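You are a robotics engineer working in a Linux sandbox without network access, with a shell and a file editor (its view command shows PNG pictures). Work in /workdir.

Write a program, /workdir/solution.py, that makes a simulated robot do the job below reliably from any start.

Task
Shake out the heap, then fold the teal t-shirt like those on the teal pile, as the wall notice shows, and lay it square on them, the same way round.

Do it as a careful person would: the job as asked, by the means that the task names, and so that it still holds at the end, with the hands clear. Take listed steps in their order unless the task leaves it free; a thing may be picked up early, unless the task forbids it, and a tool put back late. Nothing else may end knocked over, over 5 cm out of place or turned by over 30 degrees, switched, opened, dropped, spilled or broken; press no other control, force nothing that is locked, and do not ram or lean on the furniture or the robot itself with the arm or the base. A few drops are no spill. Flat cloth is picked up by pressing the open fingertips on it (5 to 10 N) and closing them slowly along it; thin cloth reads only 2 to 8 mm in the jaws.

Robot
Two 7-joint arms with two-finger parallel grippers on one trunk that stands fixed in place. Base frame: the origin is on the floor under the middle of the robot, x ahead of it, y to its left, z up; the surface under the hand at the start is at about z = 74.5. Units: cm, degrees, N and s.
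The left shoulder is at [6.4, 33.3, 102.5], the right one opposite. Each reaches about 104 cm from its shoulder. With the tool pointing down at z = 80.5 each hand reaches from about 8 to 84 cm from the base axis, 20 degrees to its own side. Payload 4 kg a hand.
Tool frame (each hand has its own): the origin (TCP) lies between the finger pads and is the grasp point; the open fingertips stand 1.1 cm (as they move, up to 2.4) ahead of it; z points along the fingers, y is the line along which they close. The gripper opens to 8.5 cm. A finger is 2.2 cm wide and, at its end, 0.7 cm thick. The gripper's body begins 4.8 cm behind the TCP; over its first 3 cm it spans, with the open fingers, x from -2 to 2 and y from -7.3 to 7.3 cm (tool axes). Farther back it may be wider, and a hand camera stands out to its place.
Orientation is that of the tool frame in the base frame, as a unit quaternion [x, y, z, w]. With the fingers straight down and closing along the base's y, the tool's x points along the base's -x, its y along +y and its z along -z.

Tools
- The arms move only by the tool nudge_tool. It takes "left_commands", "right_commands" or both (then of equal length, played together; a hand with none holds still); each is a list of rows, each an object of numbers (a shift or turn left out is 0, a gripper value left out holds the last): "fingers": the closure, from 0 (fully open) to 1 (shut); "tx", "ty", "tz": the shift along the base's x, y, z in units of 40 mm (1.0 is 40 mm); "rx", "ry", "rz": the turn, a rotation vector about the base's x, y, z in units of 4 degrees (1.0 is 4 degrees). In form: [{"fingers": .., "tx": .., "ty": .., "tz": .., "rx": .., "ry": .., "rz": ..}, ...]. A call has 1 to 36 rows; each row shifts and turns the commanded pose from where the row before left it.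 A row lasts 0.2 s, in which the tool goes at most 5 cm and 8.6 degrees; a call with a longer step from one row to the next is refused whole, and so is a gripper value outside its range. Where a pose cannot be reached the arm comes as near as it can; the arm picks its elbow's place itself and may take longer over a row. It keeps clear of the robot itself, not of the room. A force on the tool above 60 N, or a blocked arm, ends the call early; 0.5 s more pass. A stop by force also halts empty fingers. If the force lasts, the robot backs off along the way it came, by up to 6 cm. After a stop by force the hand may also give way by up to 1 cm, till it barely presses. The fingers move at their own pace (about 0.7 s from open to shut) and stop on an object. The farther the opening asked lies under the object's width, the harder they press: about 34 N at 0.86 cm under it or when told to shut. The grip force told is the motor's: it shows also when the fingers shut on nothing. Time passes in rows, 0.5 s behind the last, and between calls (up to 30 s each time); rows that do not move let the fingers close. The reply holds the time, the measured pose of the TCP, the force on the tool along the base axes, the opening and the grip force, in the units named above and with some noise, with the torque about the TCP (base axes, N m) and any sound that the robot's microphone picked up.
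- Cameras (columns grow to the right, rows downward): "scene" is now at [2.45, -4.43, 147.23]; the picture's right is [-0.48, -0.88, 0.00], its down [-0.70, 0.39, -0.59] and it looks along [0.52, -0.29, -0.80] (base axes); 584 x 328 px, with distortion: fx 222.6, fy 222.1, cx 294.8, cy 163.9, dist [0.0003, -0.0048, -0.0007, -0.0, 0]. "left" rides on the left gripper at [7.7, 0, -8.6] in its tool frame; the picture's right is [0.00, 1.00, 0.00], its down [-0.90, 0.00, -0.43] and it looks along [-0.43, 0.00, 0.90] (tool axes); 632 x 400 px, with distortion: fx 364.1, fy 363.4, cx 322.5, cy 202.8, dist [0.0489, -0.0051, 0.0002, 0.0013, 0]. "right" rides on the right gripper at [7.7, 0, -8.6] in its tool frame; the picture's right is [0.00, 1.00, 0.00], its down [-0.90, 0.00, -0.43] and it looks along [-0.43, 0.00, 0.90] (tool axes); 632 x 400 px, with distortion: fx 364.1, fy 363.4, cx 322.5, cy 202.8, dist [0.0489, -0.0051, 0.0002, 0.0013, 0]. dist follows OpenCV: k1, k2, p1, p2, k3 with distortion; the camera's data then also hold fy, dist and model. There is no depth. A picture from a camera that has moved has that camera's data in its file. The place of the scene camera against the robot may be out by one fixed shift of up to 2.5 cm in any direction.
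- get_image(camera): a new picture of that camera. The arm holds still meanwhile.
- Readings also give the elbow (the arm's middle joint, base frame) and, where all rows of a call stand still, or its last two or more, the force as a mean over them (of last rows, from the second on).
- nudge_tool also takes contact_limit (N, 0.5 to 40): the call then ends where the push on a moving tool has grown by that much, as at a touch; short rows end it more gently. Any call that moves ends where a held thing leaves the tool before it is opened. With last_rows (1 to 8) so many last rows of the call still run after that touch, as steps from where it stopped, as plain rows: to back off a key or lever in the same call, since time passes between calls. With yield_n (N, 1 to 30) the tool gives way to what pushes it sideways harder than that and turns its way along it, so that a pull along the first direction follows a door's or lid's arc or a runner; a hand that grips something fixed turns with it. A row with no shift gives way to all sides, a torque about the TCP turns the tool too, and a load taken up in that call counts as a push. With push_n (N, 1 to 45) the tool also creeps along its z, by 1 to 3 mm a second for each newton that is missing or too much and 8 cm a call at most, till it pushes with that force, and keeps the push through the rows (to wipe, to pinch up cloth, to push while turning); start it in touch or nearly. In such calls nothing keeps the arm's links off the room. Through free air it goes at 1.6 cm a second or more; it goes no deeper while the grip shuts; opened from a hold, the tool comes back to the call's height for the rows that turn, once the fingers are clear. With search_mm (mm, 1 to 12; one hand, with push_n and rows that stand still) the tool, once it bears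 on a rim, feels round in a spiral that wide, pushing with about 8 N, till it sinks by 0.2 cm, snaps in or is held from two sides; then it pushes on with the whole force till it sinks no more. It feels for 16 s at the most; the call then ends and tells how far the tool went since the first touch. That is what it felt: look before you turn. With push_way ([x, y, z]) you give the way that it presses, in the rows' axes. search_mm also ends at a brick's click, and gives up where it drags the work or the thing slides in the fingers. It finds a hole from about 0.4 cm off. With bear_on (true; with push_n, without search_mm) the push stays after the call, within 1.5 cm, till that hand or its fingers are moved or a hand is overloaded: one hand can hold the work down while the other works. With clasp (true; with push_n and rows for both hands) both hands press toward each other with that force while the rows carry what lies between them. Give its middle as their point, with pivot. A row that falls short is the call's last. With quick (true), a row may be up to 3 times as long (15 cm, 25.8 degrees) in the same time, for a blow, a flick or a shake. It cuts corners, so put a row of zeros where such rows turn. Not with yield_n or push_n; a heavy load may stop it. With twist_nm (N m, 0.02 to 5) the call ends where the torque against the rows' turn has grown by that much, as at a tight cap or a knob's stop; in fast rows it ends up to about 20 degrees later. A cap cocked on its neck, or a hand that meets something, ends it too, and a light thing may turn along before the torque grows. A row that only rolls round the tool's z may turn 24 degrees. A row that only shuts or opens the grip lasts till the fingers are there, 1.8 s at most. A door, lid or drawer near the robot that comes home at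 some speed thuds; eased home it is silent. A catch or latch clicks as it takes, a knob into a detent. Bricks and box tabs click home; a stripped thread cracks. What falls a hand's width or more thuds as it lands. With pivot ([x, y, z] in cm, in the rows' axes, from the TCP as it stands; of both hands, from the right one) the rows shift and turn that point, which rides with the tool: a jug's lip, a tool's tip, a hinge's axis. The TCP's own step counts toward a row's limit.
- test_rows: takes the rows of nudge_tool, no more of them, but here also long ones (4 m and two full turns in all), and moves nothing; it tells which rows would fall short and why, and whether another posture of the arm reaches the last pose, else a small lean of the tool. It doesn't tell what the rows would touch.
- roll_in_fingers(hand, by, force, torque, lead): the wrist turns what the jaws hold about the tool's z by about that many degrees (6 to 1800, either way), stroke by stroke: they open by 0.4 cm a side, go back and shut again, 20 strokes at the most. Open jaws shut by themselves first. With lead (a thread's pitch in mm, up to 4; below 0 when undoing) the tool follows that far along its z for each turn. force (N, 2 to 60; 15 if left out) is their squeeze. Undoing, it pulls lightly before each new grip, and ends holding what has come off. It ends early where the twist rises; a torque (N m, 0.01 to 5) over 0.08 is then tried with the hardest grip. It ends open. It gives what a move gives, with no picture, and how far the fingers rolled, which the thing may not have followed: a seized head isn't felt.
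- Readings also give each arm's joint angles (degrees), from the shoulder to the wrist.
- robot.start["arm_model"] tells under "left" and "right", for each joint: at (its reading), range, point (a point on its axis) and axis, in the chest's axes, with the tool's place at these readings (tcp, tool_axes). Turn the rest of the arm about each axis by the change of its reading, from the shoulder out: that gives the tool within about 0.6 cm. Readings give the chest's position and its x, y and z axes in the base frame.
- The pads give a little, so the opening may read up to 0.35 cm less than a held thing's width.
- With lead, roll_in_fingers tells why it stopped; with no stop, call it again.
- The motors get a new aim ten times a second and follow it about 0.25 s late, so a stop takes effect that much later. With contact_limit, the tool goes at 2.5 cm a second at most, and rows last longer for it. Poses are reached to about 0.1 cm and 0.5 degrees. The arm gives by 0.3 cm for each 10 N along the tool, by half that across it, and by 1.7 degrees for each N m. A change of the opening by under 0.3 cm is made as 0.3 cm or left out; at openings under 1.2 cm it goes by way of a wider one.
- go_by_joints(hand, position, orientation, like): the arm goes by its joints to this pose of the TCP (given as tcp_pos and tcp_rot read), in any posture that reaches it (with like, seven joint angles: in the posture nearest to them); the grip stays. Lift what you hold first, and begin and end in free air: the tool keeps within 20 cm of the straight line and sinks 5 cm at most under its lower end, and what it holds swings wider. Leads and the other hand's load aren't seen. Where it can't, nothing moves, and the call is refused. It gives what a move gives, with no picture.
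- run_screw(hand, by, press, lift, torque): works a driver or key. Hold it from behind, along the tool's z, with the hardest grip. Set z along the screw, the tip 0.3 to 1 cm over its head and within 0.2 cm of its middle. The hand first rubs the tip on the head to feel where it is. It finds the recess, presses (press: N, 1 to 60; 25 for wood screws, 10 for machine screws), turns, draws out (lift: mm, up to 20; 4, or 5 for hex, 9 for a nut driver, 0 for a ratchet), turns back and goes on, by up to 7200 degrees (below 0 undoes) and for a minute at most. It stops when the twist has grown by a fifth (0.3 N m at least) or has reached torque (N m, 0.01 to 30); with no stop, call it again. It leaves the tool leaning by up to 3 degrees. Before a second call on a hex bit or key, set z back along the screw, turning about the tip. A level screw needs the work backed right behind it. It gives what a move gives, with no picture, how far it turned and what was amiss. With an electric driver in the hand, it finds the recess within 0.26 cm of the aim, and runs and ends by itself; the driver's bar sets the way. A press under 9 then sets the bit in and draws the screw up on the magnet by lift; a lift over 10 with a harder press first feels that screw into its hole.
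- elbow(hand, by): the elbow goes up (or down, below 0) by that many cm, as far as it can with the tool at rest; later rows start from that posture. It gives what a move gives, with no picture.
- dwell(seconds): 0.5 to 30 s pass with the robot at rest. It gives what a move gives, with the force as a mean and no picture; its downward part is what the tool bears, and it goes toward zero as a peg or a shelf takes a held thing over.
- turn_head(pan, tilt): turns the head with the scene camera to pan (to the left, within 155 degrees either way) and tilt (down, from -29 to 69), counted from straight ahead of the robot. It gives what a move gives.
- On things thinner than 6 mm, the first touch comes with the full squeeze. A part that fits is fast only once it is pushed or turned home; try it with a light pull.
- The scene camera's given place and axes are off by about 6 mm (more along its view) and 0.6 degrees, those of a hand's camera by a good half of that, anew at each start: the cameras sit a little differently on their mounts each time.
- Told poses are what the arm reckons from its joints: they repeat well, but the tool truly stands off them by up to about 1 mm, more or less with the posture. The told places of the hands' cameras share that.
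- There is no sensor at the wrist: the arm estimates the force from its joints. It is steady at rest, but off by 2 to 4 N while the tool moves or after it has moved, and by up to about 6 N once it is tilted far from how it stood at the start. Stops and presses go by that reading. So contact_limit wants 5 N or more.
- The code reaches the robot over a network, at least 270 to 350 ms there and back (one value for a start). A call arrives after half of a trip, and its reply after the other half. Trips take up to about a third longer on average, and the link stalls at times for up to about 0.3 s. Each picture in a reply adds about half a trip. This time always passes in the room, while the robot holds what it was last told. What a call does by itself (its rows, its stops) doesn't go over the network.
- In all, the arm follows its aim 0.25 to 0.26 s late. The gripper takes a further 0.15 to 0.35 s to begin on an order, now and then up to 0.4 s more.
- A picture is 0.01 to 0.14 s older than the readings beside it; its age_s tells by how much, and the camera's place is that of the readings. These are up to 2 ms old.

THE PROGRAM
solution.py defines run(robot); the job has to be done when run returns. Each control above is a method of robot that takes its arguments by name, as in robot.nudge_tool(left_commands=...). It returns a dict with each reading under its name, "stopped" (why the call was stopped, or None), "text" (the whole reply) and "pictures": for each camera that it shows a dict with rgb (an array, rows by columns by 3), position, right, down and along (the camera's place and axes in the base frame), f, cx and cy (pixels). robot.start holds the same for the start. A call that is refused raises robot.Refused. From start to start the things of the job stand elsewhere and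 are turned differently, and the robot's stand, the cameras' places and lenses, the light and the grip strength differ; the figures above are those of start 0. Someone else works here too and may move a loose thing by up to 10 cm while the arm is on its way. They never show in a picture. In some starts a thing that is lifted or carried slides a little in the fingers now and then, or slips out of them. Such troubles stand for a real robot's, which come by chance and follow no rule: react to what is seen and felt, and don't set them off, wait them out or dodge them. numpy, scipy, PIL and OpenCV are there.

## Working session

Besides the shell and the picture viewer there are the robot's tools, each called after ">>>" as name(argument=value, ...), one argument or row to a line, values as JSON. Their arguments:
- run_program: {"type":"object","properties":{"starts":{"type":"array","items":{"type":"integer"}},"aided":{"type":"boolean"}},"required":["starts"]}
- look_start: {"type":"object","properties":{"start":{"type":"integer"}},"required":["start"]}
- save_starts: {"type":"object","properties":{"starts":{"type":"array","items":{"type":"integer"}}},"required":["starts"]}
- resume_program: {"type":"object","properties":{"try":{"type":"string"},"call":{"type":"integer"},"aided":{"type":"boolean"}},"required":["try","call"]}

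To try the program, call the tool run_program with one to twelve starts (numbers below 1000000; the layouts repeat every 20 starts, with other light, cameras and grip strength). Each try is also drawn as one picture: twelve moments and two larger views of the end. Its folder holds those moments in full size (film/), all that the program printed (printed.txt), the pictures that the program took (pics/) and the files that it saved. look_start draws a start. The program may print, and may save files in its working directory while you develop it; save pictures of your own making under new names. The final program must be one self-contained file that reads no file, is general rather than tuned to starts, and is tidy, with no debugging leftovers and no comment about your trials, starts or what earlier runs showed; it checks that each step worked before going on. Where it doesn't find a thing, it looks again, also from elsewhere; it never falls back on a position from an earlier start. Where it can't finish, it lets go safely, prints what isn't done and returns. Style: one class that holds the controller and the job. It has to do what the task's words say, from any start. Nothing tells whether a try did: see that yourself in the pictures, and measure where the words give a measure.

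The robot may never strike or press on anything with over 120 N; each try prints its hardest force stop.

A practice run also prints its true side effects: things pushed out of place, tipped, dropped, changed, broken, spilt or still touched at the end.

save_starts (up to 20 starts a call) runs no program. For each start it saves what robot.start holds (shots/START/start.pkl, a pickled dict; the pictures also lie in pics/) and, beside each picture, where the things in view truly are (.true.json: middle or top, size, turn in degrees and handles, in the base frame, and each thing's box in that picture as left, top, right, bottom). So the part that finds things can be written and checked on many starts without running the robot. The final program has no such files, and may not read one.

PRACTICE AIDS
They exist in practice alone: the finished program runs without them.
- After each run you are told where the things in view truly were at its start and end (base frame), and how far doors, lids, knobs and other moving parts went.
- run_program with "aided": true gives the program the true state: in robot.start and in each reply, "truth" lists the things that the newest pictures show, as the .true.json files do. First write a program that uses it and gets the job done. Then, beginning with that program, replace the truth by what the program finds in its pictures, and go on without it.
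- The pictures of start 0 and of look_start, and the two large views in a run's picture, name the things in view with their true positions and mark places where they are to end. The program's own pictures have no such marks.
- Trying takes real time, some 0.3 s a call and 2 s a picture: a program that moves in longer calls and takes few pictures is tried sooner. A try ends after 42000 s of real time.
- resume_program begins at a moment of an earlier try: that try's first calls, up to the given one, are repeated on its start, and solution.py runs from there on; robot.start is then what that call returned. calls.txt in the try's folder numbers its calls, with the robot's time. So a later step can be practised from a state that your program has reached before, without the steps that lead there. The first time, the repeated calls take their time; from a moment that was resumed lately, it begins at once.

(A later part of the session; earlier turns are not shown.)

View /workdir/dev/o.png

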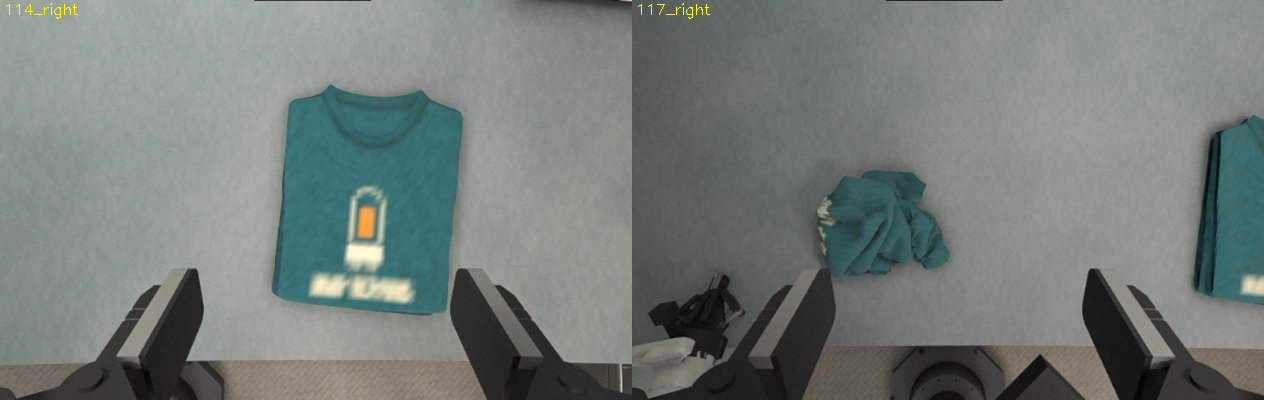

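```bash
cd /workdir; ls; ls runs dev; nproc; free -g
```

```text
dev
pics
runs
shots
solution.py
start0
dev:
__pycache__
a.pkl
a.png
a123.png
a456.png
af.pkl
b.pkl
b.png
b123.png
b456.png
batch.t0
bf.pkl
cloth.py
geo.py
hands.py
jit.py
kin.py
lib.py
mock.py
mont.py
o.png
o2.png
render.py
t1.py
t10.py
t2.py
t3.py
t4.py
t5.py
t6.py
t7.py
t8.py
t9.py
tl.py
two.sh

runs:
002_start1
003_start0
004_start0
005_start0
005_start1
005_start10
005_start11
005_start2
005_start3
005_start4
005_start5
005_start6
005_start7
005_start8
005_start9
006_start0
2
               total        used        free      shared  buff/cache   available
Mem:               3           0           3           0           0           3
Swap:              0           0           0
```

```bash
cd /workdir; cat dev/lib.py; cat dev/kin.py; cat dev/geo.py; cat solution.py
```

```text
import sys, time, json
sys.path.insert(0,'/workdir/dev')
from kin import *
from geo import *
np.set_printoptions(precision=1,suppress=True,linewidth=160)
H=('left','right')
SH={'left':np.array([-28.1,-19]),'right':np.array([19.6,27.8])}
def az_of(h,p): return np.degrees(np.arctan2(p[1]-SH[h][1],p[0]-SH[h][0]))
class Ctl:
    """pose = [u,v,z,az,tilt,roll]"""
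    def __init__(s,robot):
        s.r=robot; s.last=robot.start; s.P={}; s.t0=time.time()
        for h in H: s.sync(h)
    def sync(s,h):
        p=toT(s.last[h+'_tcp_pos']); R=Rot.from_quat(s.last[h+'_tcp_rot']).as_matrix()
        z=toT(R[:,2]); tilt=np.degrees(np.arccos(-z[2])); az=np.degrees(np.arctan2(z[1],z[0]))
        nat=az_of(h,p)
        if tilt<2: az=nat; tilt=0
        az=nat+(az-nat+180)%360-180
        if abs(az-nat)>120: az=nat+(az-nat)%360-180; tilt=-tilt
        M=tool(az,tilt).T@R; roll=np.degrees(np.arctan2(M[1,0],M[0,0]))
        s.P[h]=np.r_[p,az,tilt,roll]
    def state(s,tag=''):
        r=s.last
        o=f"[{r['t']:.1f}|{time.time()-s.t0:.0f}] {tag}"
        for h in H: o+=f"\n   {h[0]} {toT(r[h+'_tcp_pos'])} F{toT(r[h+'_ft_force'])} gap {r[h+'_finger_gap']} q{np.round(r[h+'_joint angles']).astype(int)}"
        for l in r['text'].split('\n'):
            if l and not l.startswith(('t:','left_','right_','chest','head pan')) and 'allow a turn' not in l: o+='\n   ! '+l
        print(o,flush=True)
    def rows(s,h,poses,fingers=None):
        p0=np.array(s.last[h+'_tcp_pos']); R0=Rot.from_quat(s.last[h+'_tcp_rot']).as_matrix(); out=[]
        for i,P in enumerate(poses):
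            p=T(*P[:3]); R=tool(*P[3:]); d=(p-p0)/4; w=np.degrees(Rot.from_matrix(R@R0.T).as_rotvec())/4
            row=dict(zip(('tx','ty','tz','rx','ry','rz'),map(float,np.r_[d,w])))
            if fingers is not None: row['fingers']=float(fingers[i])
            out.append(row); p0,R0=p,R
        return out
    def play(s,tr,fing=None,tag='',**kw):
        n=len(next(iter(tr.values())))
        for i in range(0,n,36):
            a={h+'_commands':s.rows(h,tr[h][i:i+36],None if not fing or h not in fing else fing[h][i:i+36]) for h in tr}
            s.last=s.r.nudge_tool(**a,**kw)
            bad=s.last['stopped'] or 'out of reach' in s.last['text']
            for h in tr:
                s.P[h]=np.array(tr[h][min(n,i+36)-1],float)
                if bad: s.sync(h)
            if bad: break
        s.state(tag); return not bad
    def full(s,h,P,prev):
        P=list(P)
        if len(P)==3: P+=list(prev[3:])
        if P[3] is None: P[3]=az_of(h,P)
        return np.array(P,float)
    def move(s,left=None,right=None,step=4.0,turn=7.0,grip=None,tag='',**kw):
        W={h:w for h,w in zip(H,(left,right)) if w is not None}
        for h in W:
            w=W[h] if np.ndim(W[h][0]) or isinstance(W[h][0],(list,tuple)) else [W[h]]
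            o=[s.P[h]]
            for P in w: o.append(s.full(h,P,o[-1]))
            W[h]=o
        tr={h:[] for h in W}
        for k in range(len(next(iter(W.values())))-1):
            n=1
            for h in W:
                a,b=W[h][k],W[h][k+1]
                Rs=[tool(*(a+(b-a)*t)[3:]) for t in np.linspace(0,1,9)]
                ang=max(np.degrees(Rot.from_matrix(x@y.T).magnitude()) for x,y in zip(Rs,Rs[1:]))*8
                n=max(n,int(np.ceil(max(np.linalg.norm((b-a)[:3])/step,ang/turn))))
            for h in W: tr[h]+=[W[h][k]+(W[h][k+1]-W[h][k])*(i+1)/n for i in range(n)]
        n=len(next(iter(tr.values())))
        return s.play(tr,None if grip is None else {h:[grip]*n for h in tr},tag,**kw)
    def grip(s,hands,f,n=1,f0=0,tag='grip',**kw):
        hands=[hands] if isinstance(hands,str) else hands
        s.last=s.r.nudge_tool(**{h+'_commands':[{'fingers':float(f0+(f-f0)*(i+1)/n)} for i in range(n)] for h in hands},**kw); s.state(tag)
    def posture(s,h,P):
        P=s.full(h,P,s.P[h]); az=az_of(h,P)
        like=[135-az if h=='left' else az-135,35,0,90,0,50,P[5] if h=='left' else -P[5]]
        s.last=s.r.go_by_joints(hand=h,position=list(map(float,T(*P[:3]))),orientation=list(map(float,Rot.from_matrix(tool(*P[3:])).as_quat())),like=list(map(float,like)))
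        s.P[h]=P; s.state('posture')
    def head(s,pan,tilt): s.last=s.r.turn_head(pan=pan,tilt=tilt)
    def wait(s,t): s.last=s.r.dwell(seconds=t); s.state('wait')
    def pic(s,c):
        r=s.r.get_image(camera=c); s.truth=r.get('truth')
        if s.truth: s.show_truth(s.truth)
        return r['pictures'][c]
    def show_truth(s,tr):
        for t in (tr['things'] if isinstance(tr,dict) else tr):
            if 'own_corners' in t: print('   truth',toT(t['own_corners']).round(1).tolist(),'neck',toT(t['neck']),'open',t['lies_open'],'top',t['top_z'],'c',toT(t['centre']),{k:v for k,v in t.items() if k not in('own_corners','neck','lies_open','top_z','centre','corners','box','name')})
            else: print('   truth',t)

import os
from scipy import ndimage as ndi
ZT=74.5
def planar(r,z,t):
    t=np.radians(t); wx=r-30.95*np.sin(t); wz=z-102.5+30.95*np.cos(t); d=np.hypot(wx,wz)
    c=(d*d-42.08**2-31.44**2)/(2*42.08*31.44); j4=np.arccos(np.clip(c,-1,1))
    j2=np.arctan2(wx,wz)-np.arctan2(31.44*np.sin(j4),42.08+31.44*np.cos(j4))
    return np.degrees(j2),np.degrees(j4),180-np.degrees(t+j2+j4),d
def lean(h,p,want=0):
    t=np.arange(-20,140.); j2,j4,j6,d=planar(np.linalg.norm(np.array(p[:2])-SH[h]),p[2],t)
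    cost=np.abs(t-want)+20*np.maximum(0,d-70.5)+6*np.maximum(0,j4-138)+3*np.maximum(0,22-j6)+3*np.maximum(0,j6-105)
    return t[np.argmin(cost)]
def pose(h,u,v,z,want=0,roll=0): return [u,v,z,az_of(h,[u,v]),lean(h,[u,v,z],want),roll]
def roll_for(az,tilt,close):
    """roll that puts the closing line in the vertical plane of table azimuth close"""
    d=np.radians((close-az)%180-90)
    return -np.degrees(np.arctan2(np.sin(d)*np.cos(np.radians(tilt)),np.cos(d)))
S=3.0; U0,U1,V0,V1=-70,100,30,124
def grid(z=ZT+.5):
    vv,uu=np.meshgrid(np.arange(V1,V0,-1/S),np.arange(U0,U1,1/S),indexing='ij')
    return uu,vv,uu[...,None]*U+vv[...,None]*V+z*Z
GU,GV,GP=grid()
def tealness(rgb):
    b=cv2.GaussianBlur(rgb.astype(np.float32),(0,0),.8); t=np.log((b[...,1]+b[...,2])/2+6)-np.log(b[...,0]+6)
    return t
def top(p,img=None):
    uv=project(p,GP).astype(np.float32); return cv2.remap(p['rgb'] if img is None else img,uv[...,0],uv[...,1],cv2.INTER_LINEAR)
def shirt_pts(p,umax=46):
    t=tealness(p['rgb']); m=top(p,(t>np.percentile(t,35)+.25).astype(np.float32))>.5
    m&=(GU<umax)&(GV<121); m=ndi.binary_opening(m,iterations=1)
    lab,n=ndi.label(ndi.binary_dilation(m,iterations=4)); k=np.argmax(np.bincount(lab[m],minlength=n+1))
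    m=ndi.binary_fill_holes(m&(lab==k)); return np.c_[GU[m],GV[m]]
def tip(P,d,depth=4):
    d=np.array(d,float)/np.linalg.norm(d); s=P@d; e=P[np.argmax(s)]
    return P[np.linalg.norm(P-e,axis=1)<depth].mean(0)
class Late(Exception): pass
def guard(minutes,slot=None):
    """dev: wall-clock limit for a batch"""
    f='/workdir/dev/batch.t0'
    if not os.path.exists(f): open(f,'w').write(str(time.time()))
    t0=float(open(f).read()); print('began',round(time.time()-t0),'s into batch',flush=True)
    if slot and time.time()-t0>slot*60: raise Late()
    st=Ctl.state
    def state(s,tag=''):
        st(s,tag)
        if time.time()-t0>minutes*60: raise Late()
    Ctl.state=state
def start_no():
    try: return int(os.getcwd().split('start')[-1])
    except Exception: return int(os.environ.get('START',0))
import numpy as np, pickle
from scipy.spatial.transform import Rotation as Rot
V=np.array([.70711,-.70711,0]);U=np.array([-.70711,-.70711,0]);Z=np.array([0,0,1.])
def T(u,v,z): return U*u+V*v+Z*z
def toT(p): p=np.asarray(p,float); return np.stack([p@U,p@V,p[...,2]],-1)
def frame(z,x):
    z=np.array(z,float); z/=np.linalg.norm(z); x=np.array(x,float); x=x-z*(x@z); x/=np.linalg.norm(x)
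    return np.array([x,np.cross(z,x),z]).T
def tool(az,tilt,roll=0):
    """fingers lean by tilt toward table azimuth az (0 = +u, 90 = +v); camera on top"""
    a,t=np.radians([az,tilt]); h=U*np.cos(a)+V*np.sin(a)
    R=frame(h*np.sin(t)-Z*np.cos(t),h*np.cos(t)+Z*np.sin(t))
    return R@Rot.from_rotvec([0,0,np.radians(roll)]).as_matrix()
def rod(a,t):
    K=np.array([[0,-a[2],a[1]],[a[2],0,-a[0]],[-a[1],a[0],0]]); return np.eye(3)+np.sin(t)*K+(1-np.cos(t))*K@K
class Arm:
    def __init__(s,start,h):
        m=start['arm_model'][h]; c=np.array(start['chest position'])
        s.q0=np.array(m['at']); s.lim=np.array(m['range']); s.P=np.array(m['point'])+c; s.A=np.array(m['axis']); s.A/=np.linalg.norm(s.A,axis=1)[:,None]
        s.tcp=np.array(m['tcp'])+c; s.R=np.array(m['tool_axes']).T; s.sh=s.P[1]
    def fk(s,q):
        R=np.eye(3); t=np.zeros(3); P=[];A=[]
        for p,a,d in zip(s.P,s.A,np.radians(q-s.q0)):
            P.append(R@p+t); A.append(R@a); r=rod(a,d); t=t+R@(p-r@p); R=R@r
        return R@s.tcp+t,R@s.R,np.array(P),np.array(A)
    def ik(s,p,R,q,n=60,up=0.5):
        q=np.array(q,float)
        for i in range(n):
            p1,R1,P,A=s.fk(q)
            e=np.r_[p-p1,30*Rot.from_matrix(R@R1.T).as_rotvec()]
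            J=np.r_[np.cross(A,p1-P).T,30*A.T]
            Ji=J.T@np.linalg.inv(J@J.T+4*np.eye(6))
            g=np.zeros(7); g[:3]=np.cross(A[:3],P[3]-P[:3])[:,2]*0.01*up*(i<n-10)
            d=Ji@e+g-Ji@(J@g); d*=min(1,.3/np.abs(d).max())
            q=np.clip(q+np.degrees(d),s.lim[:,0],s.lim[:,1])
        p1,R1,P,A=s.fk(q)
        return q,np.linalg.norm(p-p1),np.degrees(np.linalg.norm(Rot.from_matrix(R@R1.T).as_rotvec())),P
import numpy as np, cv2, json, pickle
def load(path):
    p=json.load(open(path.replace('.png','.json')))
    for k in ('position','right','down','along','dist'): p[k]=np.array(p[k],float)
    p['rgb']=cv2.imread(path)[...,::-1].copy()
    return p
def K(p): return np.array([[p['f'],0,p['cx']],[0,p['fy'],p['cy']],[0,0,1.]])
def Rm(p): return np.array([p['right'],p['down'],p['along']])
def project(p,P):
    P=np.asarray(P,float); q=(P-p['position'])@Rm(p).T
    z=np.maximum(q[...,2],1e-3); x=q[...,0]/z; y=q[...,1]/z
    k1,k2,p1,p2,k3=p['dist']; r2=np.minimum(x*x+y*y,4); g=1+k1*r2+k2*r2*r2+k3*r2**3
    return np.stack([p['f']*(x*g+2*p1*x*y+p2*(r2+2*x*x))+p['cx'],p['fy']*(y*g+p1*(r2+2*y*y)+2*p2*x*y)+p['cy']],-1)
def rays(p,uv):
    n=cv2.undistortPoints(np.asarray(uv,float).reshape(-1,1,2),K(p),p['dist']).reshape(-1,2)
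    d=np.c_[n,np.ones(len(n))]@Rm(p); return d/np.linalg.norm(d,axis=1)[:,None]
def hit(p,uv,z):
    d=rays(p,uv); return p['position']+d*((z-p['position'][2])/d[:,2])[:,None]
def ortho(p,z,x0,x1,y0,y1,s=4):
    X,Y=np.meshgrid(np.arange(x1,x0,-1/s),np.arange(y1,y0,-1/s),indexing='ij')
    uv=project(p,np.stack([X,Y,0*X+z],-1)).astype(np.float32)
    return cv2.remap(p['rgb'],uv[...,0],uv[...,1],cv2.INTER_LINEAR)
import sys; sys.path.insert(0,'/workdir/dev')
from lib import *
def run(robot):
    c=Ctl(robot); Ctl.state=lambda s,tag='':None; out=open('log.txt','w')
    def log(*a): print(round(c.last['t'],2),*a,file=out,flush=True)
    c.head(-42,38); log('head')
    c.move(left=pose('left',-42,52,90,20),right=pose('right',22,78,90),step=4.8,turn=8); log('moved')
    def probe(h,u,v,tilt,roll,gap):
        P=pose(h,u,v,79); P[4]=tilt; P[5]=roll; R=tool(*P[3:]); tip=2.4-1.3*(gap/8.5)**2.6
        low=tip*-R[2,2]+1.1*abs(R[2,0])+(gap/2+.7)*abs(R[2,1]); c.move(**{h:P},grip=1-gap/8.5); c.grip(h,1-gap/8.5); o=[]
        for dz in (.3,-.1,-.45):
            P[2]=ZT+low+dz; c.play({h:[np.array(P)]*3}); o.append((dz,round(c.last[h+'_tcp_pos'][2]-ZT-low,2),toT(c.last[h+'_ft_force']).round(1).tolist(),c.last[h+'_finger_gap']))
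        log(h,tilt,roll,gap,round(low,2),o); P[2]=79; c.move(**{h:P})
    for g in (8.5,6,4,2,0): probe('right',22,78,0,0,g)
    for t in (30,55):
        for g in (4,0): probe('right',22,92,t,0,g)
    probe('left',-42,52,25,0,4); probe('left',-42,62,45,0,4); probe('left',-42,62,45,0,0)
    h='right'; c.move(right=pose(h,22,78,85)); c.grip(h,.53); log('set 4')
    c.grip(h,1); log('one close row',c.last[h+'_finger_gap']); c.grip(h,.53); log('one open row',c.last[h+'_finger_gap'])
    P=c.P[h]; c.play({h:[P+[0,0,.1*k,0,0,0] for k in (1,2,3,4)]},{h:[.7,.85,1,1]}); log('4 moving rows',c.last[h+'_finger_gap'])
    P=c.P[h]; c.play({h:[P+[0,0,k,0,0,0] for k in (.1,.2,.3,.4,3)]},{h:[.53]*5}); log('5 moving rows open',c.last[h+'_finger_gap'])
    P=c.P[h]; c.play({h:[P,P,P,P+[0,0,4,0,0,0]]},{h:[1]*4}); log('3 still 1 up',c.last[h+'_finger_gap'])
    for st in (4.8,8,12):
        c.move(right=pose(h,-35,80,135,40),step=st,turn=8*st/4.8,quick=st>5); log('out',st,toT(c.last[h+'_tcp_pos'])); c.move(right=pose(h,30,78,88),step=st,turn=8*st/4.8,quick=st>5); log('back',st,toT(c.last[h+'_tcp_pos']))
    for p in ((58,72,125),(-10,75,140)):
        P=pose(h,*p); P[3]=90; P[4]=25; c.move(right=P,grip=0); c.grip(h,0); c.pic(h); log('view',c.last['text'])
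```

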